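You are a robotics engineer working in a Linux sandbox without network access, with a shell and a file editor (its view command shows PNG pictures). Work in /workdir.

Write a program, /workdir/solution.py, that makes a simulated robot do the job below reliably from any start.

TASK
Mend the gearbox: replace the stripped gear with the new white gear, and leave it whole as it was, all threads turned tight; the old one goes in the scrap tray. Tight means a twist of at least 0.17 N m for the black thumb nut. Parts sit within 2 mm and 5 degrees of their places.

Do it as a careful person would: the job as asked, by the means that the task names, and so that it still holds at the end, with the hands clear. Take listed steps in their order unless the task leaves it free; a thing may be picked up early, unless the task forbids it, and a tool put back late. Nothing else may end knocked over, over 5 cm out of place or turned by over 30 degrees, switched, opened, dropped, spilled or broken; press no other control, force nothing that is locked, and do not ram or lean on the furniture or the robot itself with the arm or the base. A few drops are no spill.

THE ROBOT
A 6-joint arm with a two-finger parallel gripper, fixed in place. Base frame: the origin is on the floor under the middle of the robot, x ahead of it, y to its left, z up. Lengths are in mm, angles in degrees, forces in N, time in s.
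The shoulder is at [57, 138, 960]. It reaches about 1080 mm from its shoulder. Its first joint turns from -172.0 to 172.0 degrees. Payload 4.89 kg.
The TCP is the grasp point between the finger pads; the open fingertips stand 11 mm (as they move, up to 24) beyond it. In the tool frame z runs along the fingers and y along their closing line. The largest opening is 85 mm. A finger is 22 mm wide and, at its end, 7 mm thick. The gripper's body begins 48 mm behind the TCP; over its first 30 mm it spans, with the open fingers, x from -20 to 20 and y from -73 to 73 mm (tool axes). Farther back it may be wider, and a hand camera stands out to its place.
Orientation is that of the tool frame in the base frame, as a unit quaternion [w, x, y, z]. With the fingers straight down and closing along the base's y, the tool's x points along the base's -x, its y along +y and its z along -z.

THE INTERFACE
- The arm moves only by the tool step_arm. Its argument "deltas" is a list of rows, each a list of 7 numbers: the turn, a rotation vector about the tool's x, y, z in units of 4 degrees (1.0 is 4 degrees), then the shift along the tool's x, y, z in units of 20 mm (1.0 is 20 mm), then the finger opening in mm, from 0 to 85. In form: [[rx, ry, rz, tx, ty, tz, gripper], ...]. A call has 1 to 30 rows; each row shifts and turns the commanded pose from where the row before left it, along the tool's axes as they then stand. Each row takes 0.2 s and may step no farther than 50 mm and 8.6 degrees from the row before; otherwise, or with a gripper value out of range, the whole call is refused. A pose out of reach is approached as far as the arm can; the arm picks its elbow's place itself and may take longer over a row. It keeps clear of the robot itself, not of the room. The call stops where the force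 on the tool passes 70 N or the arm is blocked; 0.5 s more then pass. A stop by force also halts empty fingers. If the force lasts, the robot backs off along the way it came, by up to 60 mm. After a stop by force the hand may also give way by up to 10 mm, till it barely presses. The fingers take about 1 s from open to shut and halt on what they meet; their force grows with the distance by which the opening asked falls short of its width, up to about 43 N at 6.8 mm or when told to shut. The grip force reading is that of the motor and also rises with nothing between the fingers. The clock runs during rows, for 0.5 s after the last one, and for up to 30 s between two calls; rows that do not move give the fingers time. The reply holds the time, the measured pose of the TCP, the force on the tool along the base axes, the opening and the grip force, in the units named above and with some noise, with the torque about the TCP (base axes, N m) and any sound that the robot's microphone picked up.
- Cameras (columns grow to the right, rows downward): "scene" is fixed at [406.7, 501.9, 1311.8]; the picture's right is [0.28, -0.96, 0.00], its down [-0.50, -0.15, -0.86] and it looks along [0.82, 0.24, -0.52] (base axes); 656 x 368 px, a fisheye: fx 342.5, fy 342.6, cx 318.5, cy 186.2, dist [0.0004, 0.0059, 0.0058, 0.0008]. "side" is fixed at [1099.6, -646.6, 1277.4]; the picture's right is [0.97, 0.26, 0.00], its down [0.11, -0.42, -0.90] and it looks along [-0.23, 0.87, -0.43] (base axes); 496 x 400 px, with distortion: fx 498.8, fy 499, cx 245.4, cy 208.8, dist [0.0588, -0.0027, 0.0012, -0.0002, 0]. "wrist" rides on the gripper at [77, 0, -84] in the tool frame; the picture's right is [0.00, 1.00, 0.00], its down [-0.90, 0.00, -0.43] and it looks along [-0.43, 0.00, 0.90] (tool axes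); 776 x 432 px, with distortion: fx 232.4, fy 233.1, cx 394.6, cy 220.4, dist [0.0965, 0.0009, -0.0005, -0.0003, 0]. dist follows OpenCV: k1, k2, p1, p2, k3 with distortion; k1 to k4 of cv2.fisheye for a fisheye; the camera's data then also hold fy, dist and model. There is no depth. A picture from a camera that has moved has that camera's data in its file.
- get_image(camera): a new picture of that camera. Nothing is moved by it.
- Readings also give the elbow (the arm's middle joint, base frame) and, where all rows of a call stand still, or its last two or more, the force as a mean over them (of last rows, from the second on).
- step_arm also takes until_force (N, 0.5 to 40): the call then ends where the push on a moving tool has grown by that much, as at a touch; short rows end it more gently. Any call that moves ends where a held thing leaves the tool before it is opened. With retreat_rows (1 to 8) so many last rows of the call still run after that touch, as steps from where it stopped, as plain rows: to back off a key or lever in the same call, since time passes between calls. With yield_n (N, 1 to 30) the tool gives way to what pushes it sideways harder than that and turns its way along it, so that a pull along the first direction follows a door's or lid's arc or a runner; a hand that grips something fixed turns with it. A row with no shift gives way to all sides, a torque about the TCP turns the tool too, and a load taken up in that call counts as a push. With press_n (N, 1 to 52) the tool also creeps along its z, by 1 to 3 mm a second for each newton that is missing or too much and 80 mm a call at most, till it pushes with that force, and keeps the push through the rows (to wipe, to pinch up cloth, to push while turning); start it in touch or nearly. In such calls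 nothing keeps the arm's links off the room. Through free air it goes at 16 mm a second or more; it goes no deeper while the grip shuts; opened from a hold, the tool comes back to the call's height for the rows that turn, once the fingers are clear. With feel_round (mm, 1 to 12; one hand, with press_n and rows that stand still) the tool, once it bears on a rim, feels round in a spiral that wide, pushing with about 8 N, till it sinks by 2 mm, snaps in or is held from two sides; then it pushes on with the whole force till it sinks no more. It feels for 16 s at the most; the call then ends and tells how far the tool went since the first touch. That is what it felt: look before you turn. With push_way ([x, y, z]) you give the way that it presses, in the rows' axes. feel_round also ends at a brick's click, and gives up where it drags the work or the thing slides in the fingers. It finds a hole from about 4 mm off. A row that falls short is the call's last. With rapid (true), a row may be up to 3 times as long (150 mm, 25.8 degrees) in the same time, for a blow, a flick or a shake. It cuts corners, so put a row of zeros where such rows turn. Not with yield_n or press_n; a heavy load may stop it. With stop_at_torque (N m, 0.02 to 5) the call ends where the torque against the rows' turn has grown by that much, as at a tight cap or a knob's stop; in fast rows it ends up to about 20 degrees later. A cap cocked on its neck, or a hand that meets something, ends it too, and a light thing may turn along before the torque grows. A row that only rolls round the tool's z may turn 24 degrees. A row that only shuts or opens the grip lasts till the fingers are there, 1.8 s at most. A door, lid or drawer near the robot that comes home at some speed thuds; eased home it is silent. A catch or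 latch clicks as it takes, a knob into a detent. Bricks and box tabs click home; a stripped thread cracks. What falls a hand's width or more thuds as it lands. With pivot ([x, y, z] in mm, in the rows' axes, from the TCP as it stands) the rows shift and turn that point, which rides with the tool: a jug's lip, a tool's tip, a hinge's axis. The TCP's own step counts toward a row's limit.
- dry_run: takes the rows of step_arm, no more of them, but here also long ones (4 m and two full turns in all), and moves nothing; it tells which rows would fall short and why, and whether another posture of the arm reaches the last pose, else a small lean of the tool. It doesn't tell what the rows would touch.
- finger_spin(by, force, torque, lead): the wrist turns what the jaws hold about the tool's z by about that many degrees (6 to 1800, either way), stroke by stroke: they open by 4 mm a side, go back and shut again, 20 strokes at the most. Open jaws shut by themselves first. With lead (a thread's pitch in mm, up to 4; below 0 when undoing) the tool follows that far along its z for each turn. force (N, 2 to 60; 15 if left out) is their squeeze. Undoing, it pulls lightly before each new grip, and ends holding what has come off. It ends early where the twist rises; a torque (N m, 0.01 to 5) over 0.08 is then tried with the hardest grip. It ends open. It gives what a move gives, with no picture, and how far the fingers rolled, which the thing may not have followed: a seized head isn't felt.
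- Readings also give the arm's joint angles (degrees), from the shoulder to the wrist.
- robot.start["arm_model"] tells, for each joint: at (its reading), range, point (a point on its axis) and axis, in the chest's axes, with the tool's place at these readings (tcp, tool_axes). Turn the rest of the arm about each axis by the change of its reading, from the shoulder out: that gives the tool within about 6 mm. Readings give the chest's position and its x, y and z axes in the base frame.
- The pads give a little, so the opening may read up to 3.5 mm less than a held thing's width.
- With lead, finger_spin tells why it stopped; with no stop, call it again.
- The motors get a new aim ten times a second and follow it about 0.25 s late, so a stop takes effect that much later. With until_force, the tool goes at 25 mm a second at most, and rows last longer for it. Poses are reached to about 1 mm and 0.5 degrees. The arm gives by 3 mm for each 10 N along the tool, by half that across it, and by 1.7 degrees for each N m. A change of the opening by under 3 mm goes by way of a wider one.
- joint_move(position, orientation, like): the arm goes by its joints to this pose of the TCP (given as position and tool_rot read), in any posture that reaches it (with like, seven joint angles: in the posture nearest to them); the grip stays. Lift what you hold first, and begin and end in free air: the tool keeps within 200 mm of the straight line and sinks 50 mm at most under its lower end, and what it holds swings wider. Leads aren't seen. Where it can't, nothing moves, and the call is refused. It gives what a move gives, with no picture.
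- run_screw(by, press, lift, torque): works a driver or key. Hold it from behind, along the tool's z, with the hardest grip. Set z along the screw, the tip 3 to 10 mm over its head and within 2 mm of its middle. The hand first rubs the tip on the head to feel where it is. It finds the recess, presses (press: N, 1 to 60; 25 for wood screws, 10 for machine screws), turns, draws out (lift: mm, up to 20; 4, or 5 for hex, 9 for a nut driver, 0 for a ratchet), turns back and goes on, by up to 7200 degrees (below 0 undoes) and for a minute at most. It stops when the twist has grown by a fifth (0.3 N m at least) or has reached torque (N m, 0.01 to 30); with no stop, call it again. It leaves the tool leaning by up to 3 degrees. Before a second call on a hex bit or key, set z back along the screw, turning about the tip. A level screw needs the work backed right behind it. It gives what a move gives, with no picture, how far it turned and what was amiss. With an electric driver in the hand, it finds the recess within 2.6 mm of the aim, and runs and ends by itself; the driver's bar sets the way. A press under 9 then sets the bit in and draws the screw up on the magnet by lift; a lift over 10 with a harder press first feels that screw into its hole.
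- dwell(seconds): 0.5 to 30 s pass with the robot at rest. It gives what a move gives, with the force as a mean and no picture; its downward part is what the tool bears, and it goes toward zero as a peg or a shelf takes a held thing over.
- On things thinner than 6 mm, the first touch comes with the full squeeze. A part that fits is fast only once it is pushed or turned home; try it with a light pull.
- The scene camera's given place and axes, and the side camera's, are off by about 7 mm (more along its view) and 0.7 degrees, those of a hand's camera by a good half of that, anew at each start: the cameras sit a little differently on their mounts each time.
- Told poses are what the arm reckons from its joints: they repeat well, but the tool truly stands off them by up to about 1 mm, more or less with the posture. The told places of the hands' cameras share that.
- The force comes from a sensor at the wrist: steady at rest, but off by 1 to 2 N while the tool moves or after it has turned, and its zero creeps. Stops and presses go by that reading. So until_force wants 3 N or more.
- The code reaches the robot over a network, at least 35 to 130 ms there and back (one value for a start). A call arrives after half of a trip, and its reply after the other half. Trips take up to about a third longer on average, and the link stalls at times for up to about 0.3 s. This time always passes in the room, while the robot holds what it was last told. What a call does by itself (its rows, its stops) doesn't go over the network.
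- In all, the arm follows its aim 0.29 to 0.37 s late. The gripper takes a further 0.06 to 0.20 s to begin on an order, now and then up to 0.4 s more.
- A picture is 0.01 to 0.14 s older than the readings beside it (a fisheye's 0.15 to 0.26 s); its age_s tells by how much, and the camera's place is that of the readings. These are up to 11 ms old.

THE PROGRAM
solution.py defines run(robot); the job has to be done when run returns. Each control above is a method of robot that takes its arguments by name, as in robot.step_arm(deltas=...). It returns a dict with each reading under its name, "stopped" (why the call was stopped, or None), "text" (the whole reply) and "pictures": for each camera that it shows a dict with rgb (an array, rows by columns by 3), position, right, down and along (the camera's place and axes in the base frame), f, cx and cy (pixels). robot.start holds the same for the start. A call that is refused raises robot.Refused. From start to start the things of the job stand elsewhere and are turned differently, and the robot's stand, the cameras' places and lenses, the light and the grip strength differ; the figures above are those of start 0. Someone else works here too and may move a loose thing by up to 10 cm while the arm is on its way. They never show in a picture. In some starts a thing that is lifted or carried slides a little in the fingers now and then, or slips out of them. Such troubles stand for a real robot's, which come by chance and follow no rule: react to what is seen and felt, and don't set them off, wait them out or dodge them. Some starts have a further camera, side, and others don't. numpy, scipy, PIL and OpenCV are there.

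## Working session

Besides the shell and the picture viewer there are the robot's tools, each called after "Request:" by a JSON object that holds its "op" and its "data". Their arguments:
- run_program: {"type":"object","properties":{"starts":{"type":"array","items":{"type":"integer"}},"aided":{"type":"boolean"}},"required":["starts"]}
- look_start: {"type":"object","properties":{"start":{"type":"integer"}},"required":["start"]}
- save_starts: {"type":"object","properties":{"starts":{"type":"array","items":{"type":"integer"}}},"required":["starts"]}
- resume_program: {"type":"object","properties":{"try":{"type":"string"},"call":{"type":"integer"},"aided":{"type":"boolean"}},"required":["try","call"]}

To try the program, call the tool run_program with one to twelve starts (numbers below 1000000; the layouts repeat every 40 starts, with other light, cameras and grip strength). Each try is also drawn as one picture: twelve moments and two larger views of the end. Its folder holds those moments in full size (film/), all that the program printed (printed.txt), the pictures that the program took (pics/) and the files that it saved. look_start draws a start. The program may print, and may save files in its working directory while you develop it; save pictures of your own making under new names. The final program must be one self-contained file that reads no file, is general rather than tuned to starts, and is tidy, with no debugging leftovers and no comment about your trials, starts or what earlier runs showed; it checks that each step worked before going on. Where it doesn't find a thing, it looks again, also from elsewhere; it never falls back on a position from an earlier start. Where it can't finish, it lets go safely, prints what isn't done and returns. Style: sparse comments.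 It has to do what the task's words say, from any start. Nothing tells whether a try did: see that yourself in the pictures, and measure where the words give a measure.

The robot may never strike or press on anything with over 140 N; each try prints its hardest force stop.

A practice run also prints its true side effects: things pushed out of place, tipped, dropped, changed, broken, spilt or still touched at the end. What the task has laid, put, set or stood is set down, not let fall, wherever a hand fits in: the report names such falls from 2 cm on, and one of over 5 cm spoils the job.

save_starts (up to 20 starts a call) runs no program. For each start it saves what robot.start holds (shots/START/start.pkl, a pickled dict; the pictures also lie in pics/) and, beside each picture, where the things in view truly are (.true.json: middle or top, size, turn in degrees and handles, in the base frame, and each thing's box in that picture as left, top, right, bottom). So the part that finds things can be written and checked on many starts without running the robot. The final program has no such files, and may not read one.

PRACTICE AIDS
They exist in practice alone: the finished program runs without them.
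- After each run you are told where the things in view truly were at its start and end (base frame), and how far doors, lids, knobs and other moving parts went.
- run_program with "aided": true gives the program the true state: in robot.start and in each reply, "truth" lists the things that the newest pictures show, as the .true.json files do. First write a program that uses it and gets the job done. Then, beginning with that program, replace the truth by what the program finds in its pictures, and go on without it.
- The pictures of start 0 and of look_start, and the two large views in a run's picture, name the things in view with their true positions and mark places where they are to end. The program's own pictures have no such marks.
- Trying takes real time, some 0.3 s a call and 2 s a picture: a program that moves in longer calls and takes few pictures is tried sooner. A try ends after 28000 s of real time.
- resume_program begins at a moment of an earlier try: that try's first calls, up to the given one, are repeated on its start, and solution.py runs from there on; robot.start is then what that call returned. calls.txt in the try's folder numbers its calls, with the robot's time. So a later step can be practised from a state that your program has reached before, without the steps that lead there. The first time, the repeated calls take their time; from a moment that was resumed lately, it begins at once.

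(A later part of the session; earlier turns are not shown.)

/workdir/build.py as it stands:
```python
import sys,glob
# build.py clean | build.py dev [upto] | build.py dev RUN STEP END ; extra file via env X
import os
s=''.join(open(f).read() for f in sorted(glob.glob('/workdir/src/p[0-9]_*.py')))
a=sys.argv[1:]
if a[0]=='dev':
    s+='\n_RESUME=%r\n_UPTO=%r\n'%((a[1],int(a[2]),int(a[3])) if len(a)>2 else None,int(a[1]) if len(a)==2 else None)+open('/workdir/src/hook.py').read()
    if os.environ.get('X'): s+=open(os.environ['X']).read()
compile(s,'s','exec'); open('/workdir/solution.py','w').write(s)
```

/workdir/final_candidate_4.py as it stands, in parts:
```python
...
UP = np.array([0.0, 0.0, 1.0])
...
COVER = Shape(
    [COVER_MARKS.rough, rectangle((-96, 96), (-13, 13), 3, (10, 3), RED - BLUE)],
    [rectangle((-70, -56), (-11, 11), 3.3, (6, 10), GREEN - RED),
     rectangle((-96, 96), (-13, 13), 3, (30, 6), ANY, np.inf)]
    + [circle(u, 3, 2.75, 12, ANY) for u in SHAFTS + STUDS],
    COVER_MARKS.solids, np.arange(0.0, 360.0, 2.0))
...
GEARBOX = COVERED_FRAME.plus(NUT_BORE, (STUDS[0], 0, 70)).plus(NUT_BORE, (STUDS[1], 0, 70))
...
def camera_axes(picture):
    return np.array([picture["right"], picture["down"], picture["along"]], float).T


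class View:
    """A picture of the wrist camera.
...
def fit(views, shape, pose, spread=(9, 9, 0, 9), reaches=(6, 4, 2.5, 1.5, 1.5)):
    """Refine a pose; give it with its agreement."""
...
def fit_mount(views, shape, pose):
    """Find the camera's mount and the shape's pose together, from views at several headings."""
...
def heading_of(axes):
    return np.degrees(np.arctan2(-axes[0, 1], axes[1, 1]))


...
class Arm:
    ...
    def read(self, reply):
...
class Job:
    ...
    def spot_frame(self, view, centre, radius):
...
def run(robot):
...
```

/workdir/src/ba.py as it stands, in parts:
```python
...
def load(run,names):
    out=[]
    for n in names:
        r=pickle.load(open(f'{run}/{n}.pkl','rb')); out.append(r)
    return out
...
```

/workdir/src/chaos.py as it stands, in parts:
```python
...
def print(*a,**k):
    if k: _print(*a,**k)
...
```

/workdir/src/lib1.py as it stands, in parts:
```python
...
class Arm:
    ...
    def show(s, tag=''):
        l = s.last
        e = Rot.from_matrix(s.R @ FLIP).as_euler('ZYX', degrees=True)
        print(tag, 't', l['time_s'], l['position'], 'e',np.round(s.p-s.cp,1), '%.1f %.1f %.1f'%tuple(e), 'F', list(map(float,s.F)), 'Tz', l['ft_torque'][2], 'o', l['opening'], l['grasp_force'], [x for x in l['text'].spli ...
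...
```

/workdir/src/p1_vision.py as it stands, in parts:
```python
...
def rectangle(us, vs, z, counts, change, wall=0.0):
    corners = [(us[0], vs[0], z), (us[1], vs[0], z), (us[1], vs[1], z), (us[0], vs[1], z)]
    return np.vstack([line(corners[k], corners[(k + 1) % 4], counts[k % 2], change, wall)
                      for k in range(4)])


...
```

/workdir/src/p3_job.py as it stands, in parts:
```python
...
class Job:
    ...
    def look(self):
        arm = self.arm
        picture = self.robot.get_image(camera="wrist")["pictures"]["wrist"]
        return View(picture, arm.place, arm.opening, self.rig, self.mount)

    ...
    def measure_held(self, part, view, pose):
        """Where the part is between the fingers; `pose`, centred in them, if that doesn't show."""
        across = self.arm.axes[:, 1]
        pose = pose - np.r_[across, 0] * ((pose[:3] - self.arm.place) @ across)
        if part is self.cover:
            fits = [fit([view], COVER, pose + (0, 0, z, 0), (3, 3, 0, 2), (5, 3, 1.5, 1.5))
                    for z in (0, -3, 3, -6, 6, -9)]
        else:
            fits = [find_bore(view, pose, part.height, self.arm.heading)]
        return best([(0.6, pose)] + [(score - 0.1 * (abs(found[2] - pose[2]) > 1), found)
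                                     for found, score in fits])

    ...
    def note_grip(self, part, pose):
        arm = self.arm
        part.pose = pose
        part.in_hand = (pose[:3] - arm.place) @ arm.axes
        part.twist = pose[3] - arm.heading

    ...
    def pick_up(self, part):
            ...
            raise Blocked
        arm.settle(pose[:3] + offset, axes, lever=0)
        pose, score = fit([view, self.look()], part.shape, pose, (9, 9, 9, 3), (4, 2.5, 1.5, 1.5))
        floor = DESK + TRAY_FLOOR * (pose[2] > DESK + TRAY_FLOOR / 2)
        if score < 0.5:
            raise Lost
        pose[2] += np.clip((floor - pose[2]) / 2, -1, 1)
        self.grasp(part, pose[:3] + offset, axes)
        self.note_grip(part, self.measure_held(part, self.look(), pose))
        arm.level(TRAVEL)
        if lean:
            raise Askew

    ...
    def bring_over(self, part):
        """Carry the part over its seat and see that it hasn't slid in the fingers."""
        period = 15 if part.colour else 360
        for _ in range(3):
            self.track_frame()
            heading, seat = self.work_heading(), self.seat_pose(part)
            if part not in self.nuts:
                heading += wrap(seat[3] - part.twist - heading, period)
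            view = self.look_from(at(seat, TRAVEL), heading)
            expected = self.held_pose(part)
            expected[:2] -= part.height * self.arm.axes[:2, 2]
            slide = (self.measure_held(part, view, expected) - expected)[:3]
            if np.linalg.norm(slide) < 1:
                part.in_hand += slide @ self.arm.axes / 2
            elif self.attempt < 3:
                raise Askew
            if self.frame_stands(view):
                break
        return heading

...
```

```bash
cd /workdir && cat > /tmp/held_scores.py <<'E'
import glob, json, pickle, sys
from multiprocessing import Pool
from PIL import Image
exec(open('/workdir/final_candidate_4.py').read())
class R: start=pickle.load(open('/workdir/shots/0/start.pkl','rb'))
def one(run):
    cv2.setNumThreads(1)
    j=Job(R)
    fs=sorted(f for f in glob.glob(f'{run}/pics/*_wrist.png') if not f.endswith('000_wrist.png'))
    def meta(f):
        p=json.load(open(f[:-3]+'json')); ax=camera_axes(p)@j.rig[1].T
        return p, np.array(p['position'])-ax@np.array([77,0,-84.])
    def get(f,op,m=np.zeros(8)):
        p,h=meta(f); p['rgb']=np.array(Image.open(f).convert('RGB'))
        return View(p,h,op,(np.array([77,0,-84.]),j.rig[1]),m)
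    k=next(i for i,f in enumerate(fs) if abs(meta(f)[1][2]-870)<2 or abs(meta(f)[1][2]-865)<2 or abs(meta(f)[1][2]-940)<2)
    v=get(fs[k-1],85); c=list(j.spot_frame(v,v.hand,120))
    if not c: return run,'no frame'
    m,p,s=fit_mount([get(f,85) for f in fs[k:k+7]],GEARBOX,c[0][1])
    out=[]
    for i,f in enumerate(fs):
        h=meta(f)[1]
        if 774<h[2]<779:
            row=[]
            for g in (f,fs[min(i+2,len(fs)-1)]):
                v=get(g,25,m); hd=heading_of(v.hand_axes)
                sc=max(fit([v],COVER,np.r_[v.hand-(26.5-z)*UP,hd+a],(3,3,0,2),(5,3,1.5,1.5))[1]-0.1*(z!=0) for z in (0,-3,3,-6,6,-9) for a in (0,180))
                row.append(round(float(sc),2))
            out.append((i,*row))
    return run[5:],round(s,2),out
runs=sorted(sum([glob.glob(f'runs/{n}_*') for n in ('047','048','051','052','053')],[]))
with Pool(2) as P:
    for r in P.imap(one,runs): print(*r,flush=True)
E
timeout 560 python /tmp/held_scores.py
```

```text
047_start112 0.86 [(49, 0.76, 0.74), (55, 0.18, 0.28), (61, 0.12, 0.25)]
047_start113 0.85 [(46, 0.98, 0.89), (52, 0.12, 0.2), (58, 0.16, 0.17)]
047_start114 0.91 [(49, 0.99, 0.88), (55, 0.13, 0.27), (61, 0.21, 0.32)]
047_start115 0.82 [(46, 1.0, 0.86), (52, 0.22, 0.31), (58, 0.16, 0.23)]
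047_start116 0.95 [(46, 0.73, 0.67), (52, 0.1, 0.29), (58, 0.1, 0.28)]
047_start117 0.92 [(46, 0.93, 0.9), (52, 0.21, 0.22), (58, 0.14, 0.31)]
047_start118 0.93 [(46, 0.73, 0.76), (52, 0.27, 0.27), (58, 0.11, 0.23)]
047_start119 0.95 [(46, 0.98, 0.65), (53, 0.96, 0.85), (59, 0.14, 0.28), (65, 0.25, 0.27)]
047_start120 0.88 [(46, 0.97, 0.74), (53, 0.98, 0.09), (58, 0.96, 0.82), (64, 0.16, 0.27), (70, 0.23, 0.28)]
047_start121 0.84 [(49, 0.77, 0.68), (55, 0.13, 0.22), (61, 0.15, 0.27)]
047_start122 0.91 [(46, 1.0, 0.92), (52, 0.19, 0.23), (58, 0.16, 0.23)]
047_start123 0.88 [(46, 0.82, 0.77), (52, 0.11, 0.15), (58, 0.08, 0.2)]
048_start100013 0.9 [(46, 0.94, 0.85), (52, 0.07, 0.35), (58, 0.14, 0.24)]
048_start10004 0.89 [(46, 0.94, 0.84), (52, 0.09, 0.23), (58, 0.17, 0.27)]
048_start200014 0.84 [(46, 0.92, 0.7), (53, 0.94, 0.81), (60, 0.98, 0.91), (66, 0.08, 0.21), (72, 0.19, 0.23)]
048_start20005 0.89 [(46, 0.91, 0.89), (52, 0.19, 0.2), (58, 0.1, 0.3)]
048_start300015 0.94 [(49, 0.97, 0.91), (55, 0.18, 0.27), (61, 0.23, 0.28)]
048_start30006 0.88 [(46, 0.75, 0.77), (52, 0.14, 0.21), (58, 0.19, 0.25)]
048_start40007 0.84 [(46, 0.92, 0.85), (52, 0.17, 0.25), (58, 0.16, 0.22)]
048_start50008 0.89 [(52, 0.9, 0.87), (58, 0.25, 0.24), (64, 0.23, 0.27)]
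048_start60009 0.87 [(46, 1.0, 0.9), (52, 0.14, 0.24), (58, 0.09, 0.24)]
048_start70010 0.94 [(49, 0.92, 0.91), (55, 0.2, 0.3), (61, 0.18, 0.27)]
048_start80011 0.89 [(46, 0.71, 0.71), (52, 0.14, 0.22), (58, 0.1, 0.24)]
048_start90012 0.92 [(46, 0.73, 0.76), (52, 0.06, 0.26), (58, 0.16, 0.31)]
051_start136 0.95 [(49, 0.91, 0.87), (55, 0.14, 0.29), (61, 0.17, 0.32)]
051_start137 0.86 [(46, 0.93, 0.85), (52, 0.16, 0.2), (58, 0.09, 0.2)]
051_start138 0.84 [(49, 0.97, 0.92), (55, 0.24, 0.3), (60, 0.19, 0.32), (65, 0.24, 0.27), (71, 0.18, 0.24)]
051_start139 0.8 [(46, 0.93, 0.89), (52, 0.11, 0.2), (58, 0.17, 0.3)]
051_start140 0.92 [(49, 0.78, 0.63), (56, 0.88, 0.76), (62, 0.17, 0.29), (68, 0.09, 0.3)]
051_start141 0.91 [(55, 0.95, 0.32), (63, 0.94, 0.74), (69, 0.21, 0.38), (74, 0.13, 0.36), (80, 0.2, 0.27)]
051_start142 0.83 [(46, 0.8, 0.78), (53, 0.85, 0.85), (59, 0.17, 0.19), (65, 0.13, 0.26)]
051_start143 0.87 [(46, 1.0, 0.86), (52, 0.16, 0.2), (58, 0.16, 0.27)]
051_start144 0.94 [(46, 1.0, 0.95), (52, 0.22, 0.35), (58, 0.23, 0.28)]
051_start145 0.91 [(46, 0.97, 0.88), (52, 0.17, 0.27), (58, 0.2, 0.3)]
051_start146 0.9 [(46, 0.79, 0.79), (52, 0.22, 0.29), (58, 0.1, 0.31)]
051_start147 0.92 [(46, 0.76, 0.63)]
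052_start147 0.87 [(46, 0.9, 0.69), (53, 0.85, 0.75), (59, 0.2, 0.19), (65, 0.1, 0.28)]
053_start148 0.93 [(46, 0.98, 0.96), (52, 0.17, 0.29), (58, 0.19, 0.33)]
053_start149 0.88 [(46, 1.0, 0.95), (52, 0.19, 0.25), (58, 0.12, 0.25)]
053_start150 0.84 [(46, 0.96, 0.23), (52, 0.91, 0.66), (58, 0.16, 0.25), (64, 0.13, 0.27)]
053_start151 0.9 [(48, 0.8, 0.88), (54, 0.28, 0.39), (60, 0.16, 0.26)]
053_start152 0.92 [(46, 1.0, 0.97), (52, 0.27, 0.38), (58, 0.28, 0.29)]
053_start153 0.82 [(46, 0.99, 0.87), (52, 0.12, 0.28), (58, 0.18, 0.23)]
053_start154 0.92 [(47, 0.98, 0.88), (53, 0.23, 0.32), (59, 0.35, 0.35)]
053_start155 0.85 [(46, 0.98, 0.79), (52, 0.11, 0.2), (58, 0.15, 0.22)]
053_start156 0.86 [(46, 0.96, 0.95), (52, 0.15, 0.27), (58, 0.13, 0.33)]
053_start157 0.93 [(46, 0.14, 0.19), (52, 0.85, 0.79), (58, 0.23, 0.27), (64, 0.11, 0.31)]
053_start158 0.93 [(46, 0.98, 0.75), (52, 0.13, 0.24), (58, 0.11, 0.22)]
053_start159 0.92 [(46, 0.67, 0.7), (52, 0.21, 0.25), (58, 0.16, 0.25)]
```

```bash
cd /workdir && python - <<'E'
f='src/p3_job.py'; s=open(f).read()
def rep(a,b):
    global s
    assert s.count(a)==1,a
    s=s.replace(a,b)
rep('''        """Where the part is between the fingers; `pose`, centred in them, if that doesn't show."""
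''','''        """Where the part is between the fingers; None if it is plainly far from `pose`."""
''')
rep('''                    for z in (0, -3, 3, -6, 6, -9)]
''','''                    for z in (0, -3, 3, -6, 6, -9)]
            if self.attempt < 5 and max(score for _, score in fits) < 0.45:
                return None
''')
rep('''        self.note_grip(part, self.measure_held(part, self.look(), pose))
''','''        pose = self.measure_held(part, self.look(), pose)
        if pose is None:
            raise Lost
        self.note_grip(part, pose)
''')
rep('''            slide = (self.measure_held(part, view, expected) - expected)[:3]
            if np.linalg.norm(slide) < 1:
                part.in_hand += slide @ self.arm.axes / 2
''','''            found = self.measure_held(part, view, expected)
            if found is not None and np.linalg.norm((found - expected)[:3]) < 1:
                part.in_hand += (found - expected)[:3] @ self.arm.axes / 2
''')
open(f,'w').write(s)
E
python build.py clean && diff final_candidate_4.py solution.py; cp solution.py final_candidate_5.py; grep -n "measure_held" solution.py; awk 'length>100' solution.py | wc -l
```

```text
1006c1006
<         """Where the part is between the fingers; `pose`, centred in them, if that doesn't show."""
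---
>         """Where the part is between the fingers; None if it is plainly far from `pose`."""
1011a1012,1013
>             if self.attempt < 5 and max(score for _, score in fits) < 0.45:
>                 return None
1186c1188,1191
<         self.note_grip(part, self.measure_held(part, self.look(), pose))
---
>         pose = self.measure_held(part, self.look(), pose)
>         if pose is None:
>             raise Lost
>         self.note_grip(part, pose)
1250,1252c1255,1257
<             slide = (self.measure_held(part, view, expected) - expected)[:3]
<             if np.linalg.norm(slide) < 1:
<                 part.in_hand += slide @ self.arm.axes / 2
---
>             found = self.measure_held(part, view, expected)
>             if found is not None and np.linalg.norm((found - expected)[:3]) < 1:
>                 part.in_hand += (found - expected)[:3] @ self.arm.axes / 2
1005:    def measure_held(self, part, view, pose):
1188:        pose = self.measure_held(part, self.look(), pose)
1255:            found = self.measure_held(part, view, expected)
0
```

Request:
{"op": "run_program", "data": {"starts": [157,124,125,126,127,128,129,130,131,132,133,134]}}

```text
start 157: the program ran to its end; ended at 871 s after 513 calls; force stops 0; side effects: none; picture: runs/054_start157/film.png
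truly, at the start (base frame, mm): gearbox frame middle [642.0, 474.0, 788.0], turned -48.0 degrees; gearbox cover middle [642.0, 474.0, 824.0], turned -48.0 degrees; white gear middle [480.0, 642.0, 768.0], turned 78.0 degrees; blue gear middle [649.0, 466.0, 805.0], turned -48.0 degrees; green gear middle [672.0, 440.0, 809.0], turned -48.0 degrees; black thumb nut middle [584.0, 537.0, 826.0], turned -48.0 degrees; black thumb nut middle [699.0, 411.0, 826.0], turned -48.0 degrees; stripped gear middle [628.0, 493.0, 801.0], turned -48.0 degrees; tray scrap top [833.0, 370.0, 754.0], turned -29.0 degrees
truly, at the end (base frame, mm): gearbox frame middle [641.0, 474.0, 788.0], turned -48.0 degrees; gearbox cover middle [641.0, 473.0, 824.0], turned -48.0 degrees; white gear middle [625.0, 491.0, 801.0], turned 132.0 degrees; blue gear middle [649.0, 465.0, 805.0], turned -48.0 degrees; green gear middle [672.0, 440.0, 809.0], turned -48.0 degrees; black thumb nut middle [584.0, 536.0, 826.0], turned 88.0 degrees; black thumb nut middle [698.0, 411.0, 826.0], turned 112.0 degrees; stripped gear middle [832.0, 369.0, 768.0], turned 150.0 degrees; tray scrap top [833.0, 370.0, 754.0], turned -29.0 degrees; scrap tray middle [833.0, 370.0, 760.0], turned -29.0 degrees; white knight middle [818.0, 660.0, 770.0], turned 59.0 degrees; white rook middle [808.0, 671.0, 770.0], turned -16.0 degrees; white queen middle [840.0, 639.0, 772.0], turned -33.0 degrees; white bishop middle [829.0, 650.0, 771.0], turned -16.0 degrees; white king middle [851.0, 628.0, 773.0], turned -45.0 degrees; white bishop middle [862.0, 617.0, 771.0], turned -19.0 degrees
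truly, parts that move: carton lid turns from 0 (shut) to 150 (open) degrees: -0 at the start, -0 to -0 on the way, -0 at the end; clock start and pause key slides from 0 (shut) to 2 (open) mm: -0 at the start, -0 to -0 on the way, -0 at the end; clock lever turns from -4 (shut) to 4 (open) degrees: 3.5 at the start, 3.5 to 3.5 on the way, 3.5 at the end; clock plus one minute key slides from 0 (shut) to 2 (open) mm: -0 at the start, -0 to -0 on the way, -0 at the end

start 124: the program ran to its end; ended at 927 s after 528 calls; force stops 0; side effects: none; picture: runs/054_start124/film.png
truly, at the start (base frame, mm): gearbox frame middle [670.0, 457.0, 788.0], turned -26.0 degrees; gearbox cover middle [670.0, 457.0, 824.0], turned -26.0 degrees; white gear middle [612.0, 331.0, 764.0], turned 83.0 degrees; blue gear middle [680.0, 452.0, 805.0], turned -26.0 degrees; green gear middle [711.0, 437.0, 809.0], turned -26.0 degrees; black thumb nut middle [594.0, 494.0, 826.0], turned -26.0 degrees; black thumb nut middle [747.0, 419.0, 826.0], turned -26.0 degrees; stripped gear middle [650.0, 469.0, 801.0], turned -26.0 degrees; tray scrap top [792.0, 281.0, 754.0], turned -39.0 degrees; scrap tray middle [792.0, 281.0, 760.0], turned -39.0 degrees
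truly, at the end (base frame, mm): gearbox frame middle [670.0, 456.0, 788.0], turned -26.0 degrees; gearbox cover middle [670.0, 456.0, 824.0], turned -26.0 degrees; white gear middle [649.0, 467.0, 801.0], turned 79.0 degrees; blue gear middle [680.0, 451.0, 805.0], turned -25.0 degrees; green gear middle [711.0, 436.0, 809.0], turned -26.0 degrees; black thumb nut middle [594.0, 494.0, 826.0], turned 28.0 degrees; black thumb nut middle [746.0, 419.0, 826.0], turned -36.0 degrees; stripped gear middle [790.0, 280.0, 768.0], turned 75.0 degrees; tray scrap top [792.0, 281.0, 754.0], turned -39.0 degrees; white rook middle [772.0, 566.0, 770.0], turned -16.0 degrees; white knight middle [783.0, 554.0, 770.0], turned 59.0 degrees; white bishop middle [794.0, 544.0, 771.0], turned -16.0 degrees; white queen middle [804.0, 534.0, 772.0], turned -33.0 degrees; white pawn middle [782.0, 577.0, 768.0], turned -52.0 degrees; white king middle [815.0, 522.0, 773.0], turned -45.0 degrees; white pawn middle [794.0, 566.0, 768.0], turned -46.0 degrees
truly, parts that move: carton lid turns from 0 (shut) to 150 (open) degrees: -0 at the start, -0 to -0 on the way, -0 at the end

start 125: the program ran to its end; ended at 1005 s after 572 calls; force stops 0; side effects: none; picture: runs/054_start125/film.png
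truly, at the start (base frame, mm): gearbox frame middle [740.0, 361.0, 788.0], turned -66.0 degrees; gearbox cover middle [740.0, 361.0, 824.0], turned -66.0 degrees; white gear middle [760.0, 531.0, 764.0], turned -85.0 degrees; blue gear middle [744.0, 351.0, 805.0], turned -66.0 degrees; green gear middle [758.0, 319.0, 809.0], turned -66.0 degrees; black thumb nut middle [706.0, 439.0, 826.0], turned -66.0 degrees; black thumb nut middle [774.0, 283.0, 826.0], turned -66.0 degrees; stripped gear middle [732.0, 383.0, 801.0], turned -66.0 degrees; tray scrap top [920.0, 263.0, 754.0], turned -32.0 degrees
truly, at the end (base frame, mm): gearbox frame middle [741.0, 361.0, 788.0], turned -66.0 degrees; gearbox cover middle [741.0, 361.0, 824.0], turned -66.0 degrees; white gear middle [731.0, 383.0, 801.0], turned -64.0 degrees; blue gear middle [745.0, 351.0, 805.0], turned -23.0 degrees; green gear middle [759.0, 320.0, 809.0], turned 3.0 degrees; black thumb nut middle [706.0, 439.0, 826.0], turned 106.0 degrees; black thumb nut middle [775.0, 284.0, 826.0], turned 135.0 degrees; stripped gear middle [918.0, 261.0, 768.0], turned 67.0 degrees; tray scrap top [920.0, 263.0, 754.0], turned -32.0 degrees; scrap tray middle [920.0, 263.0, 760.0], turned -32.0 degrees; white queen middle [946.0, 534.0, 772.0], turned -33.0 degrees; white knight middle [924.0, 554.0, 770.0], turned 59.0 degrees; white bishop middle [935.0, 544.0, 771.0], turned -16.0 degrees; white king middle [957.0, 522.0, 773.0], turned -45.0 degrees; white rook middle [913.0, 566.0, 770.0], turned -16.0 degrees; white bishop middle [968.0, 511.0, 771.0], turned -19.0 degrees
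truly, parts that move: carton lid turns from 0 (shut) to 150 (open) degrees: -0 at the start, -0 to -0 on the way, -0 at the end; far chessboard half turns from 180 (shut) to 0 (open) degrees: -0 at the start, -0 to -0 on the way, -0 at the end; clock lever turns from -4 (shut) to 4 (open) degrees: 3.5 at the start, 3.5 to 3.5 on the way, 3.5 at the end

start 126: the program ran to its end; ended at 865 s after 519 calls; force stops 0; side effects: none; picture: runs/054_start126/film.png
truly, at the start (base frame, mm): gearbox frame middle [688.0, 399.0, 788.0], turned -101.0 degrees; gearbox cover middle [688.0, 399.0, 824.0], turned -101.0 degrees; white gear middle [548.0, 595.0, 768.0], turned 126.0 degrees; blue gear middle [686.0, 388.0, 805.0], turned -101.0 degrees; green gear middle [680.0, 354.0, 809.0], turned -101.0 degrees; black thumb nut middle [705.0, 483.0, 826.0], turned -101.0 degrees; black thumb nut middle [672.0, 316.0, 826.0], turned -101.0 degrees; stripped gear middle [695.0, 422.0, 801.0], turned -101.0 degrees; tray scrap top [806.0, 252.0, 754.0], turned 19.0 degrees
truly, at the end (base frame, mm): gearbox frame middle [688.0, 400.0, 788.0], turned -101.0 degrees; gearbox cover middle [689.0, 400.0, 824.0], turned -101.0 degrees; white gear middle [693.0, 423.0, 801.0], turned 79.0 degrees; blue gear middle [686.0, 389.0, 805.0], turned 50.0 degrees; green gear middle [680.0, 355.0, 809.0], turned 138.0 degrees; black thumb nut middle [704.0, 483.0, 826.0], turned -19.0 degrees; black thumb nut middle [673.0, 316.0, 826.0], turned 178.0 degrees; stripped gear middle [806.0, 251.0, 768.0], turned 90.0 degrees; tray scrap top [806.0, 252.0, 754.0], turned 19.0 degrees; scrap tray middle [806.0, 252.0, 760.0], turned 19.0 degrees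; white queen middle [875.0, 534.0, 772.0], turned -33.0 degrees; white knight middle [853.0, 554.0, 770.0], turned 59.0 degrees; white king middle [886.0, 522.0, 773.0], turned -45.0 degrees; white bishop middle [864.0, 544.0, 771.0], turned -16.0 degrees; white rook middle [843.0, 566.0, 770.0], turned -16.0 degrees; white bishop middle [897.0, 511.0, 771.0], turned -19.0 degrees
truly, parts that move: carton lid turns from 0 (shut) to 150 (open) degrees: -0 at the start, -0 to -0 on the way, -0 at the end

start 127: the program ran to its end; ended at 852 s after 490 calls; force stops 0; side effects: none; picture: runs/054_start127/film.png
truly, at the start (base frame, mm): gearbox frame middle [730.0, 503.0, 788.0], turned -46.0 degrees; gearbox cover middle [730.0, 503.0, 824.0], turned -46.0 degrees; white gear middle [555.0, 659.0, 768.0], turned 139.0 degrees; blue gear middle [738.0, 495.0, 805.0], turned -46.0 degrees; green gear middle [761.0, 471.0, 809.0], turned -46.0 degrees; black thumb nut middle [671.0, 565.0, 826.0], turned -46.0 degrees; black thumb nut middle [789.0, 442.0, 826.0], turned -46.0 degrees; stripped gear middle [715.0, 521.0, 801.0], turned -46.0 degrees; tray scrap top [894.0, 365.0, 754.0], turned -15.0 degrees
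truly, at the end (base frame, mm): gearbox frame middle [730.0, 504.0, 788.0], turned -47.0 degrees; gearbox cover middle [730.0, 504.0, 824.0], turned -47.0 degrees; white gear middle [714.0, 521.0, 801.0], turned 27.0 degrees; blue gear middle [738.0, 496.0, 805.0], turned -47.0 degrees; green gear middle [761.0, 471.0, 809.0], turned -62.0 degrees; black thumb nut middle [672.0, 565.0, 826.0], turned 95.0 degrees; black thumb nut middle [789.0, 442.0, 826.0], turned -37.0 degrees; stripped gear middle [885.0, 359.0, 768.0], turned 150.0 degrees; tray scrap top [894.0, 365.0, 754.0], turned -15.0 degrees; white knight middle [889.0, 661.0, 770.0], turned 59.0 degrees; white rook middle [878.0, 672.0, 770.0], turned -16.0 degrees; white bishop middle [900.0, 651.0, 771.0], turned -16.0 degrees; white queen middle [910.0, 640.0, 772.0], turned -33.0 degrees; white king middle [921.0, 628.0, 773.0], turned -45.0 degrees; white bishop middle [933.0, 617.0, 771.0], turned -19.0 degrees; white knight middle [944.0, 607.0, 770.0], turned 49.0 degrees
truly, parts that move: carton lid turns from 0 (shut) to 150 (open) degrees: -0 at the start, -0 to -0 on the way, -0 at the end; clock lever turns from -4 (shut) to 4 (open) degrees: 3.5 at the start, 3.5 to 3.5 on the way, 3.5 at the end

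start 128: the program ran to its end; ended at 899 s after 516 calls; force stops 0; side effects: none; picture: runs/054_start128/film.png
truly, at the start (base frame, mm): gearbox frame middle [740.0, 540.0, 788.0], turned -51.0 degrees; gearbox cover middle [740.0, 540.0, 824.0], turned -51.0 degrees; white gear middle [512.0, 767.0, 768.0], turned -117.0 degrees; blue gear middle [747.0, 531.0, 805.0], turned -51.0 degrees; green gear middle [768.0, 504.0, 809.0], turned -51.0 degrees; black thumb nut middle [686.0, 606.0, 826.0], turned -51.0 degrees; black thumb nut middle [793.0, 474.0, 826.0], turned -51.0 degrees; stripped gear middle [727.0, 559.0, 801.0], turned -51.0 degrees; tray scrap top [819.0, 353.0, 754.0], turned -40.0 degrees
truly, at the end (base frame, mm): gearbox frame middle [740.0, 540.0, 788.0], turned -51.0 degrees; gearbox cover middle [740.0, 540.0, 824.0], turned -51.0 degrees; white gear middle [725.0, 558.0, 801.0], turned 129.0 degrees; blue gear middle [747.0, 531.0, 805.0], turned -51.0 degrees; green gear middle [769.0, 504.0, 809.0], turned -51.0 degrees; black thumb nut middle [686.0, 606.0, 826.0], turned 92.0 degrees; black thumb nut middle [793.0, 474.0, 826.0], turned 50.0 degrees; stripped gear middle [817.0, 352.0, 768.0], turned 105.0 degrees; tray scrap top [819.0, 353.0, 754.0], turned -40.0 degrees; white queen middle [875.0, 675.0, 772.0], turned -33.0 degrees; white king middle [886.0, 663.0, 773.0], turned -45.0 degrees; white bishop middle [865.0, 686.0, 771.0], turned -16.0 degrees; white knight middle [853.0, 696.0, 770.0], turned 59.0 degrees; white bishop middle [897.0, 652.0, 771.0], turned -19.0 degrees; white rook middle [843.0, 707.0, 770.0], turned -16.0 degrees; white knight middle [908.0, 642.0, 770.0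], turned 49.0 degrees
truly, parts that move: clock lever turns from -4 (shut) to 4 (open) degrees: 3.5 at the start, 3.5 to 3.5 on the way, 3.5 at the end; carton lid turns from 0 (shut) to 150 (open) degrees: -0 at the start, -0 to -0 on the way, -0 at the end

start 129: the program ran to its end; ended at 879 s after 510 calls; force stops 0; side effects: none; picture: runs/054_start129/film.png
truly, at the start (base frame, mm): gearbox frame middle [627.0, 447.0, 788.0], turned -43.0 degrees; gearbox cover middle [627.0, 447.0, 824.0], turned -43.0 degrees; white gear middle [422.0, 681.0, 768.0], turned -146.0 degrees; blue gear middle [635.0, 439.0, 805.0], turned -43.0 degrees; green gear middle [660.0, 416.0, 809.0], turned -43.0 degrees; black thumb nut middle [565.0, 505.0, 826.0], turned -43.0 degrees; black thumb nut middle [689.0, 389.0, 826.0], turned -43.0 degrees; stripped gear middle [611.0, 464.0, 801.0], turned -43.0 degrees; tray scrap top [697.0, 242.0, 754.0], turned -42.0 degrees; spares tray middle [421.0, 636.0, 754.0], turned -47.0 degrees; scrap tray middle [697.0, 242.0, 760.0], turned -42.0 degrees
truly, at the end (base frame, mm): gearbox frame middle [626.0, 446.0, 788.0], turned -43.0 degrees; gearbox cover middle [626.0, 446.0, 824.0], turned -43.0 degrees; white gear middle [609.0, 462.0, 801.0], turned 136.0 degrees; blue gear middle [634.0, 438.0, 805.0], turned -44.0 degrees; green gear middle [659.0, 415.0, 809.0], turned -43.0 degrees; black thumb nut middle [564.0, 505.0, 826.0], turned 98.0 degrees; black thumb nut middle [688.0, 388.0, 826.0], turned -81.0 degrees; stripped gear middle [699.0, 244.0, 768.0], turned -30.0 degrees; tray scrap top [697.0, 243.0, 754.0], turned -42.0 degrees; white queen middle [769.0, 569.0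, 772.0], turned -33.0 degrees; white knight middle [747.0, 589.0, 770.0], turned 59.0 degrees; white bishop middle [759.0, 579.0, 771.0], turned -16.0 degrees; white rook middle [737.0, 601.0, 770.0], turned -16.0 degrees; white king middle [780.0, 557.0, 773.0], turned -45.0 degrees; white bishop middle [791.0, 546.0, 771.0], turned -19.0 degrees; white knight middle [802.0, 535.0, 770.0], turned 49.0 degrees
truly, parts that move: carton lid turns from 0 (shut) to 150 (open) degrees: -0 at the start, -0 to -0 on the way, -0 at the end; clock start and pause key slides from 0 (shut) to 2 (open) mm: -0 at the start, -0 to -0 on the way, -0 at the end; clock lever turns from -4 (shut) to 4 (open) degrees: 3.5 at the start, 3.5 to 3.5 on the way, 3.5 at the end

start 130: the program ran to its end; ended at 880 s after 509 calls; force stops 0; side effects: none; picture: runs/054_start130/film.png
truly, at the start (base frame, mm): gearbox frame middle [717.0, 414.0, 788.0], turned -5.0 degrees; gearbox cover middle [717.0, 414.0, 824.0], turned -5.0 degrees; white gear middle [496.0, 557.0, 768.0], turned -93.0 degrees; blue gear middle [728.0, 413.0, 805.0], turned -5.0 degrees; green gear middle [762.0, 410.0, 809.0], turned -5.0 degrees; black thumb nut middle [632.0, 422.0, 826.0], turned -5.0 degrees; black thumb nut middle [801.0, 406.0, 826.0], turned -5.0 degrees; stripped gear middle [694.0, 418.0, 801.0], turned -5.0 degrees; tray scrap top [825.0, 213.0, 754.0], turned -47.0 degrees
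truly, at the end (base frame, mm): gearbox frame middle [717.0, 413.0, 788.0], turned -5.0 degrees; gearbox cover middle [718.0, 413.0, 824.0], turned -6.0 degrees; white gear middle [694.0, 416.0, 801.0], turned -19.0 degrees; blue gear middle [728.0, 412.0, 805.0], turned -1.0 degrees; green gear middle [763.0, 409.0, 809.0], turned -37.0 degrees; black thumb nut middle [633.0, 422.0, 826.0], turned -179.0 degrees; black thumb nut middle [802.0, 405.0, 826.0], turned 105.0 degrees; stripped gear middle [826.0, 216.0, 768.0], turned -15.0 degrees; tray scrap top [825.0, 213.0, 754.0], turned -47.0 degrees; white rook middle [843.0, 565.0, 770.0], turned -16.0 degrees; white knight middle [853.0, 554.0, 770.0], turned 59.0 degrees; white bishop middle [865.0, 544.0, 771.0], turned -16.0 degrees; white queen middle [875.0, 533.0, 772.0], turned -33.0 degrees; white king middle [886.0, 522.0, 773.0], turned -45.0 degrees; white pawn middle [853.0, 577.0, 768.0], turned -52.0 degrees; white pawn middle [865.0, 566.0, 768.0], turned -46.0 degrees
truly, parts that move: carton lid turns from 0 (shut) to 150 (open) degrees: -0 at the start, -0 to -0 on the way, -0 at the end

start 131: the program ran to its end; ended at 1006 s after 614 calls; force stops 0; side effects: none; picture: runs/054_start131/film.png
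truly, at the start (base frame, mm): gearbox frame middle [749.0, 361.0, 788.0], turned -31.0 degrees; gearbox cover middle [749.0, 361.0, 824.0], turned -31.0 degrees; white gear middle [541.0, 498.0, 768.0], turned -158.0 degrees; blue gear middle [759.0, 356.0, 805.0], turned -31.0 degrees; green gear middle [788.0, 338.0, 809.0], turned -31.0 degrees; black thumb nut middle [676.0, 405.0, 826.0], turned -31.0 degrees; black thumb nut middle [822.0, 318.0, 826.0], turned -31.0 degrees; stripped gear middle [730.0, 375.0, 801.0], turned -31.0 degrees; tray scrap top [837.0, 164.0, 754.0], turned -51.0 degrees; spares tray middle [566.0, 518.0, 754.0], turned -41.0 degrees
truly, at the end (base frame, mm): gearbox frame middle [749.0, 362.0, 788.0], turned -31.0 degrees; gearbox cover middle [748.0, 362.0, 824.0], turned -31.0 degrees; white gear middle [729.0, 374.0, 801.0], turned 149.0 degrees; blue gear middle [758.0, 356.0, 805.0], turned -33.0 degrees; green gear middle [788.0, 339.0, 809.0], turned -167.0 degrees; black thumb nut middle [676.0, 406.0, 826.0], turned 115.0 degrees; black thumb nut middle [821.0, 318.0, 826.0], turned -49.0 degrees; stripped gear middle [837.0, 165.0, 768.0], turned -15.0 degrees; tray scrap top [837.0, 164.0, 754.0], turned -51.0 degrees; white knight middle [853.0, 483.0, 770.0], turned 59.0 degrees; white rook middle [843.0, 495.0, 770.0], turned -16.0 degrees; white bishop middle [865.0, 473.0, 771.0], turned -16.0 degrees; white queen middle [875.0, 463.0, 772.0], turned -33.0 degrees; white king middle [886.0, 451.0, 773.0], turned -45.0 degrees; white bishop middle [897.0, 440.0, 771.0], turned -19.0 degrees; white pawn middle [865.0, 495.0, 768.0], turned -46.0 degrees
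truly, parts that move: carton lid turns from 0 (shut) to 150 (open) degrees: -0 at the start, -0 to -0 on the way, -0 at the end

start 132: the program ran to its end; ended at 861 s after 513 calls; force stops 0; side effects: none; picture: runs/054_start132/film.png
truly, at the start (base frame, mm): gearbox frame middle [591.0, 456.0, 788.0], turned -70.0 degrees; gearbox cover middle [591.0, 456.0, 824.0], turned -70.0 degrees; white gear middle [485.0, 607.0, 768.0], turned 125.0 degrees; blue gear middle [595.0, 446.0, 805.0], turned -70.0 degrees; green gear middle [607.0, 413.0, 809.0], turned -70.0 degrees; black thumb nut middle [562.0, 536.0, 826.0], turned -70.0 degrees; black thumb nut middle [621.0, 376.0, 826.0], turned -70.0 degrees; stripped gear middle [585.0, 479.0, 801.0], turned -70.0 degrees; tray scrap top [738.0, 270.0, 754.0], turned 48.0 degrees; spares tray middle [443.0, 624.0, 754.0], turned -54.0 degrees
truly, at the end (base frame, mm): gearbox frame middle [591.0, 456.0, 788.0], turned -70.0 degrees; gearbox cover middle [592.0, 456.0, 824.0], turned -70.0 degrees; white gear middle [584.0, 478.0, 801.0], turned 4.0 degrees; blue gear middle [595.0, 446.0, 805.0], turned 109.0 degrees; green gear middle [607.0, 413.0, 809.0], turned -54.0 degrees; black thumb nut middle [562.0, 536.0, 826.0], turned 160.0 degrees; black thumb nut middle [620.0, 376.0, 826.0], turned -125.0 degrees; stripped gear middle [738.0, 271.0, 768.0], turned 0.0 degrees; tray scrap top [738.0, 270.0, 754.0], turned 48.0 degrees; white knight middle [747.0, 589.0, 770.0], turned 59.0 degrees; white rook middle [737.0, 601.0, 770.0], turned -16.0 degrees; white bishop middle [759.0, 579.0, 771.0], turned -16.0 degrees; white queen middle [769.0, 569.0, 772.0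], turned -33.0 degrees; white king middle [780.0, 557.0, 773.0], turned -45.0 degrees; white bishop middle [791.0, 546.0, 771.0], turned -19.0 degrees; white knight middle [802.0, 535.0, 770.0], turned 49.0 degrees
truly, parts that move: carton lid turns from 0 (shut) to 150 (open) degrees: -0 at the start, -0 to -0 on the way, -0 at the end; clock start and pause key slides from 0 (shut) to 2 (open) mm: -0 at the start, -0 to -0 on the way, -0 at the end; clock lever turns from -4 (shut) to 4 (open) degrees: 3.5 at the start, 3.5 to 3.5 on the way, 3.5 at the end

start 133: the program ran to its end; ended at 966 s after 559 calls; force stops 0; side effects: none; picture: runs/054_start133/film.png
truly, at the start (base frame, mm): gearbox frame middle [661.0, 419.0, 788.0], turned -53.0 degrees; gearbox cover middle [661.0, 419.0, 824.0], turned -53.0 degrees; white gear middle [460.0, 661.0, 768.0], turned -96.0 degrees; blue gear middle [667.0, 410.0, 805.0], turned -53.0 degrees; green gear middle [688.0, 383.0, 809.0], turned -53.0 degrees; black thumb nut middle [610.0, 487.0, 826.0], turned -53.0 degrees; black thumb nut middle [712.0, 351.0, 826.0], turned -53.0 degrees; stripped gear middle [648.0, 439.0, 801.0], turned -53.0 degrees; tray scrap top [798.0, 256.0, 754.0], turned -50.0 degrees
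truly, at the end (base frame, mm): gearbox frame middle [660.0, 418.0, 788.0], turned -53.0 degrees; gearbox cover middle [660.0, 417.0, 824.0], turned -54.0 degrees; white gear middle [646.0, 436.0, 801.0], turned -56.0 degrees; blue gear middle [667.0, 409.0, 805.0], turned -80.0 degrees; green gear middle [687.0, 381.0, 809.0], turned -57.0 degrees; black thumb nut middle [609.0, 486.0, 826.0], turned 95.0 degrees; black thumb nut middle [711.0, 350.0, 826.0], turned -73.0 degrees; stripped gear middle [799.0, 258.0, 768.0], turned -7.0 degrees; tray scrap top [798.0, 256.0, 754.0], turned -50.0 degrees; white queen middle [840.0, 569.0, 772.0], turned -33.0 degrees; white knight middle [818.0, 589.0, 770.0], turned 59.0 degrees; white bishop middle [829.0, 579.0, 771.0], turned -16.0 degrees; white rook middle [808.0, 601.0, 770.0], turned -16.0 degrees; white king middle [851.0, 557.0, 773.0], turned -45.0 degrees; white bishop middle [862.0, 546.0, 771.0], turned -19.0 degrees; white knight middle [873.0, 535.0, 770.0], turned 49.0 degrees
truly, parts that move: carton lid turns from 0 (shut) to 150 (open) degrees: -0 at the start, -0 to -0 on the way, -0 at the end

start 134: the program ran to its end; ended at 896 s after 530 calls; force stops 0; side effects: none; picture: runs/054_start134/film.png
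truly, at the start (base frame, mm): gearbox frame middle [751.0, 504.0, 788.0], turned -39.0 degrees; gearbox cover middle [751.0, 504.0, 824.0], turned -39.0 degrees; white gear middle [612.0, 454.0, 764.0], turned 128.0 degrees; blue gear middle [759.0, 497.0, 805.0], turned -39.0 degrees; green gear middle [786.0, 476.0, 809.0], turned -39.0 degrees; black thumb nut middle [685.0, 558.0, 826.0], turned -39.0 degrees; black thumb nut middle [817.0, 451.0, 826.0], turned -39.0 degrees; stripped gear middle [734.0, 521.0, 801.0], turned -39.0 degrees; tray scrap top [822.0, 285.0, 754.0], turned -46.0 degrees; spares tray middle [525.0, 666.0, 754.0], turned -48.0 degrees
truly, at the end (base frame, mm): gearbox frame middle [750.0, 504.0, 788.0], turned -39.0 degrees; gearbox cover middle [750.0, 505.0, 824.0], turned -39.0 degrees; white gear middle [732.0, 519.0, 801.0], turned 170.0 degrees; blue gear middle [759.0, 497.0, 805.0], turned -37.0 degrees; green gear middle [786.0, 475.0, 809.0], turned -40.0 degrees; black thumb nut middle [685.0, 558.0, 826.0], turned 118.0 degrees; black thumb nut middle [816.0, 451.0, 826.0], turned -41.0 degrees; stripped gear middle [822.0, 286.0, 768.0], turned -15.0 degrees; tray scrap top [822.0, 285.0, 754.0], turned -46.0 degrees; white knight middle [853.0, 625.0, 770.0], turned 59.0 degrees; white rook middle [843.0, 636.0, 770.0], turned -16.0 degrees; white queen middle [875.0, 604.0, 772.0], turned -33.0 degrees; white bishop middle [865.0, 615.0, 771.0], turned -16.0 degrees; white king middle [886.0, 593.0, 773.0], turned -45.0 degrees; white bishop middle [897.0, 582.0, 771.0], turned -19.0 degrees; white pawn middle [865.0, 637.0, 768.0], turned -46.0 degrees
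truly, parts that move: carton lid turns from 0 (shut) to 150 (open) degrees: -0 at the start, -0 to -0 on the way, -0 at the end
```

```bash
cd /workdir && for d in runs/054_*; do echo -n "$d [$(grep -c get_image $d/calls.txt)] printed='$(cat $d/printed.txt)': "; awk '{ if ($4=="get_image"){printf "%d ", n; n=0} else n++ }' $d/calls.txt; echo; done; grep -v "step_arm$\|get_image$" runs/054_*/calls.txt | head
cat > /tmp/sheet.py <<'E'
import sys,glob
from PIL import Image, ImageDraw
run,a,b,out=sys.argv[1],int(sys.argv[2]),int(sys.argv[3]),sys.argv[4]
fs=sorted(f for f in glob.glob(f'/workdir/runs/{run}/pics/*_wrist.png') if not f.endswith('000_wrist.png'))[a:b]
W,H,cols=388,216,4
im=Image.new('RGB',(W*cols,H*((len(fs)+cols-1)//cols)))
for i,f in enumerate(fs):
    p=Image.open(f).convert('RGB').resize((W,H))
    d=ImageDraw.Draw(p); d.rectangle((0,0,24,16),fill=0); d.text((5,3),f'{a+i}',fill=(255,255,0))
    im.paste(p,((i%cols)*W,(i//cols)*H))
im.save(out)
E
```

```text
runs/054_start124 [65] printed='': 1 1 1 1 1 1 1 1 2 1 1 1 2 1 54 1 56 1 14 1 16 1 16 1 6 6 1 7 7 2 1 9 1 7 7 2 1 12 1 4 4 2 1 11 1 2 7 2 1 11 1 7 7 2 1 65 1 7 7 2 1 65 1 1 1 
runs/054_start125 [74] printed='': 1 1 1 1 1 1 1 1 2 1 1 1 2 1 51 1 53 1 13 1 1 16 1 15 1 14 1 11 6 1 4 3 1 7 7 7 4 3 2 1 13 1 7 7 2 1 16 1 5 2 2 1 11 1 3 7 2 1 11 1 4 2 2 1 64 1 7 7 2 1 66 1 1 1 
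runs/054_start126 [65] printed='': 1 1 1 1 1 1 2 1 1 2 1 1 2 1 56 1 55 1 16 1 12 1 16 1 11 6 1 7 3 2 1 9 1 7 3 2 1 12 1 7 7 2 1 8 1 4 7 2 1 11 1 3 2 2 1 70 1 3 2 2 1 67 1 1 1 
runs/054_start127 [65] printed='': 1 1 1 1 1 1 1 1 2 1 1 1 2 1 51 1 53 1 11 1 12 1 16 1 7 6 1 4 2 2 1 7 1 6 3 2 1 12 1 7 7 2 1 11 1 7 7 2 1 11 1 6 2 2 1 64 1 4 2 2 1 58 1 1 1 
runs/054_start128 [65] printed='': 1 1 1 1 1 1 1 1 2 1 1 1 2 1 54 1 56 1 16 1 16 1 16 1 6 6 1 3 7 2 1 11 1 7 7 2 1 12 1 7 7 2 1 11 1 4 3 2 1 11 1 3 2 2 1 58 1 7 7 2 1 65 1 1 1 
runs/054_start129 [65] printed='': 1 1 1 1 1 1 1 1 2 1 1 1 2 1 50 1 53 1 16 1 12 1 16 1 10 6 1 7 7 2 1 12 1 7 7 2 1 17 1 7 7 2 1 10 1 2 4 2 1 10 1 3 2 2 1 62 1 3 3 2 1 63 1 1 1 
runs/054_start130 [65] printed='': 1 1 1 1 1 1 1 1 2 1 1 1 2 1 54 1 54 1 16 1 11 1 11 1 6 6 1 7 3 2 1 20 1 5 2 2 1 14 1 5 2 2 1 8 1 7 7 2 1 11 1 7 7 2 1 63 1 5 2 2 1 62 1 1 1 
runs/054_start131 [65] printed='': 1 1 1 1 1 1 1 1 2 1 1 1 2 1 55 1 51 1 16 1 15 1 11 1 11 6 1 6 6 2 1 17 1 3 2 2 1 18 1 2 2 2 1 6 1 2 7 2 1 11 1 7 7 2 1 86 1 7 7 2 1 139 1 1 1 
runs/054_start132 [68] printed='': 1 1 1 1 1 1 2 1 1 2 1 1 2 1 52 1 51 1 16 1 12 1 12 1 7 6 1 3 2 2 1 10 1 7 7 2 1 7 1 7 7 2 1 10 1 3 2 2 1 11 1 7 3 2 1 66 1 4 3 1 7 7 2 1 65 1 1 1 
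runs/054_start133 [75] printed='': 1 1 1 1 1 1 1 1 2 1 1 1 2 1 49 1 49 1 16 1 16 1 16 1 11 6 1 7 3 2 1 15 1 4 2 2 1 6 7 7 2 1 12 1 6 2 2 1 14 1 6 7 2 1 6 1 7 7 2 1 66 1 7 7 2 1 6 2 2 2 1 58 1 1 1 
runs/054_start134 [65] printed='': 1 1 1 1 1 1 1 1 2 1 1 1 2 1 55 1 56 1 16 1 15 1 16 1 11 6 1 7 6 2 1 12 1 6 7 2 1 7 1 2 2 2 1 11 1 3 7 2 1 25 1 7 3 2 1 66 1 5 2 2 1 63 1 1 1 
runs/054_start157 [65] printed='': 1 1 1 1 1 1 1 1 2 1 1 1 2 1 54 1 55 1 16 1 16 1 16 1 11 6 1 3 5 2 1 12 1 7 7 2 1 9 1 7 7 2 1 7 1 2 7 2 1 7 1 7 3 2 1 60 1 7 5 2 1 63 1 1 1 
```

```bash
cd /workdir && python /tmp/sheet.py 054_start125 16 40 /tmp/a125.png; python /tmp/sheet.py 054_start133 32 56 /tmp/a133.png; python /tmp/sheet.py 054_start133 60 75 /tmp/b133.png;  python /tmp/sheet.py 054_start131 50 65 /tmp/a131.png; python /tmp/sheet.py 054_start132 55 63 /tmp/a132.png
for r in 131 134; do echo == $r; awk '{ d=$2-t; t=$2; if ($4=="get_image") {k++; if (k>=55) printf "\n[pic %d, call %d] ", k-1, $1} else if (k>=55) printf "%.1f ", d }' runs/054_start$r/calls.txt; echo; done
```

```text
== 131

[pic 54, call 357] 2.0 1.8 3.8 1.8 1.9 1.2 1.2 1.2 2.2 1.0 4.0 1.8 1.7 1.8 1.8 1.8 4.0 1.4 1.8 1.8 1.7 1.8 4.0 1.6 1.8 2.0 1.2 1.2 1.3 1.0 1.0 1.0 0.9 1.0 1.0 1.0 1.0 0.9 1.0 1.0 1.0 1.0 0.9 1.0 1.0 0.9 1.0 1.0 1.1 1.2 0.9 3.6 1.4 1.8 1.8 1.8 1.2 3.9 1.4 1.9 1.7 2.0 1.2 4.0 1.4 1.7 1.8 1.8 1.2 3.9 1.6 1.9 1.7 1.2 1.1 1.6 1.0 1.0 1.0 1.0 1.0 1.2 2.3 1.1 1.2 2.6 
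[pic 55, call 444] 2.4 
[pic 56, call 446] 1.8 4.0 1.2 1.1 1.2 1.2 1.1 
[pic 57, call 454] 1.2 1.2 1.2 1.2 1.1 2.2 1.6 
[pic 58, call 462] 1.8 2.7 
[pic 59, call 465] 2.4 
[pic 60, call 467] 1.8 1.8 3.8 1.8 1.9 1.2 3.1 0.9 3.8 1.8 1.7 1.8 1.2 3.9 1.6 1.8 2.1 1.4 1.2 1.3 1.0 1.0 1.0 1.0 1.0 0.9 1.0 1.0 1.0 1.0 0.9 1.0 1.0 0.9 1.0 1.0 1.0 1.0 0.9 1.0 1.4 1.0 3.5 1.4 1.9 2.5 1.4 1.2 1.4 0.9 1.0 1.0 1.0 0.9 1.0 1.0 1.0 0.9 1.0 1.0 1.0 0.9 1.2 1.0 1.0 1.0 0.9 1.0 1.0 1.2 0.9 3.6 1.4 1.8 2.0 1.9 1.2 1.3 1.0 1.0 1.0 0.9 1.0 1.0 1.0 0.9 1.0 1.0 1.0 0.9 1.1 1.0 1.0 1.0 0.9 1.0 1.0 1.0 1.4 1.0 3.5 1.4 1.8 1.8 1.8 1.8 4.0 1.5 1.8 1.7 1.9 1.2 4.0 1.5 1.8 2.1 1.2 1.2 1.3 1.0 1.0 1.0 0.9 1.0 1.0 1.0 0.9 1.0 1.0 1.0 0.9 1.2 1.0 0.9 1.0 1.2 1.2 1.2 3.0 
[pic 61, call 607] 2.4 
[pic 62, call 609] 2.5 
[pic 63, call 611] 1.4 
[pic 64, call 613] 1.3 
== 134

[pic 54, call 376] 1.7 1.8 3.7 1.7 1.9 1.1 1.1 1.1 1.1 1.2 2.2 0.9 3.7 1.7 1.7 1.7 1.1 4.0 1.3 1.7 1.9 1.7 1.3 3.9 1.3 2.0 1.9 1.7 1.8 3.9 1.3 1.7 1.7 1.8 1.3 3.9 1.4 1.7 1.8 1.7 1.1 3.9 1.3 1.7 1.7 1.7 1.9 3.9 1.3 2.1 1.3 1.3 1.1 1.4 0.9 0.9 0.9 0.9 0.9 0.9 0.9 0.9 1.3 1.2 1.1 2.1 
[pic 55, call 443] 2.1 
[pic 56, call 445] 1.8 3.9 1.1 1.2 1.1 
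[pic 57, call 451] 1.9 1.5 
[pic 58, call 454] 1.8 2.5 
[pic 59, call 457] 2.3 
[pic 60, call 459] 1.7 1.8 3.7 1.7 1.9 1.1 1.1 1.1 2.2 0.9 3.8 1.7 1.7 1.7 1.1 3.9 1.5 1.7 1.8 1.7 1.1 3.9 1.5 2.0 1.7 1.7 1.1 3.9 1.3 1.7 1.7 1.7 1.8 3.9 1.3 1.7 1.7 1.7 1.3 3.9 1.3 1.8 1.7 1.7 1.1 3.9 1.3 1.7 1.4 1.3 1.1 1.3 0.9 0.9 0.9 0.9 0.9 1.0 0.9 1.3 1.1 1.1 1.9 
[pic 61, call 523] 2.6 
[pic 62, call 525] 2.7 
[pic 63, call 527] 1.4 
[pic 64, call 529] 1.1 
```

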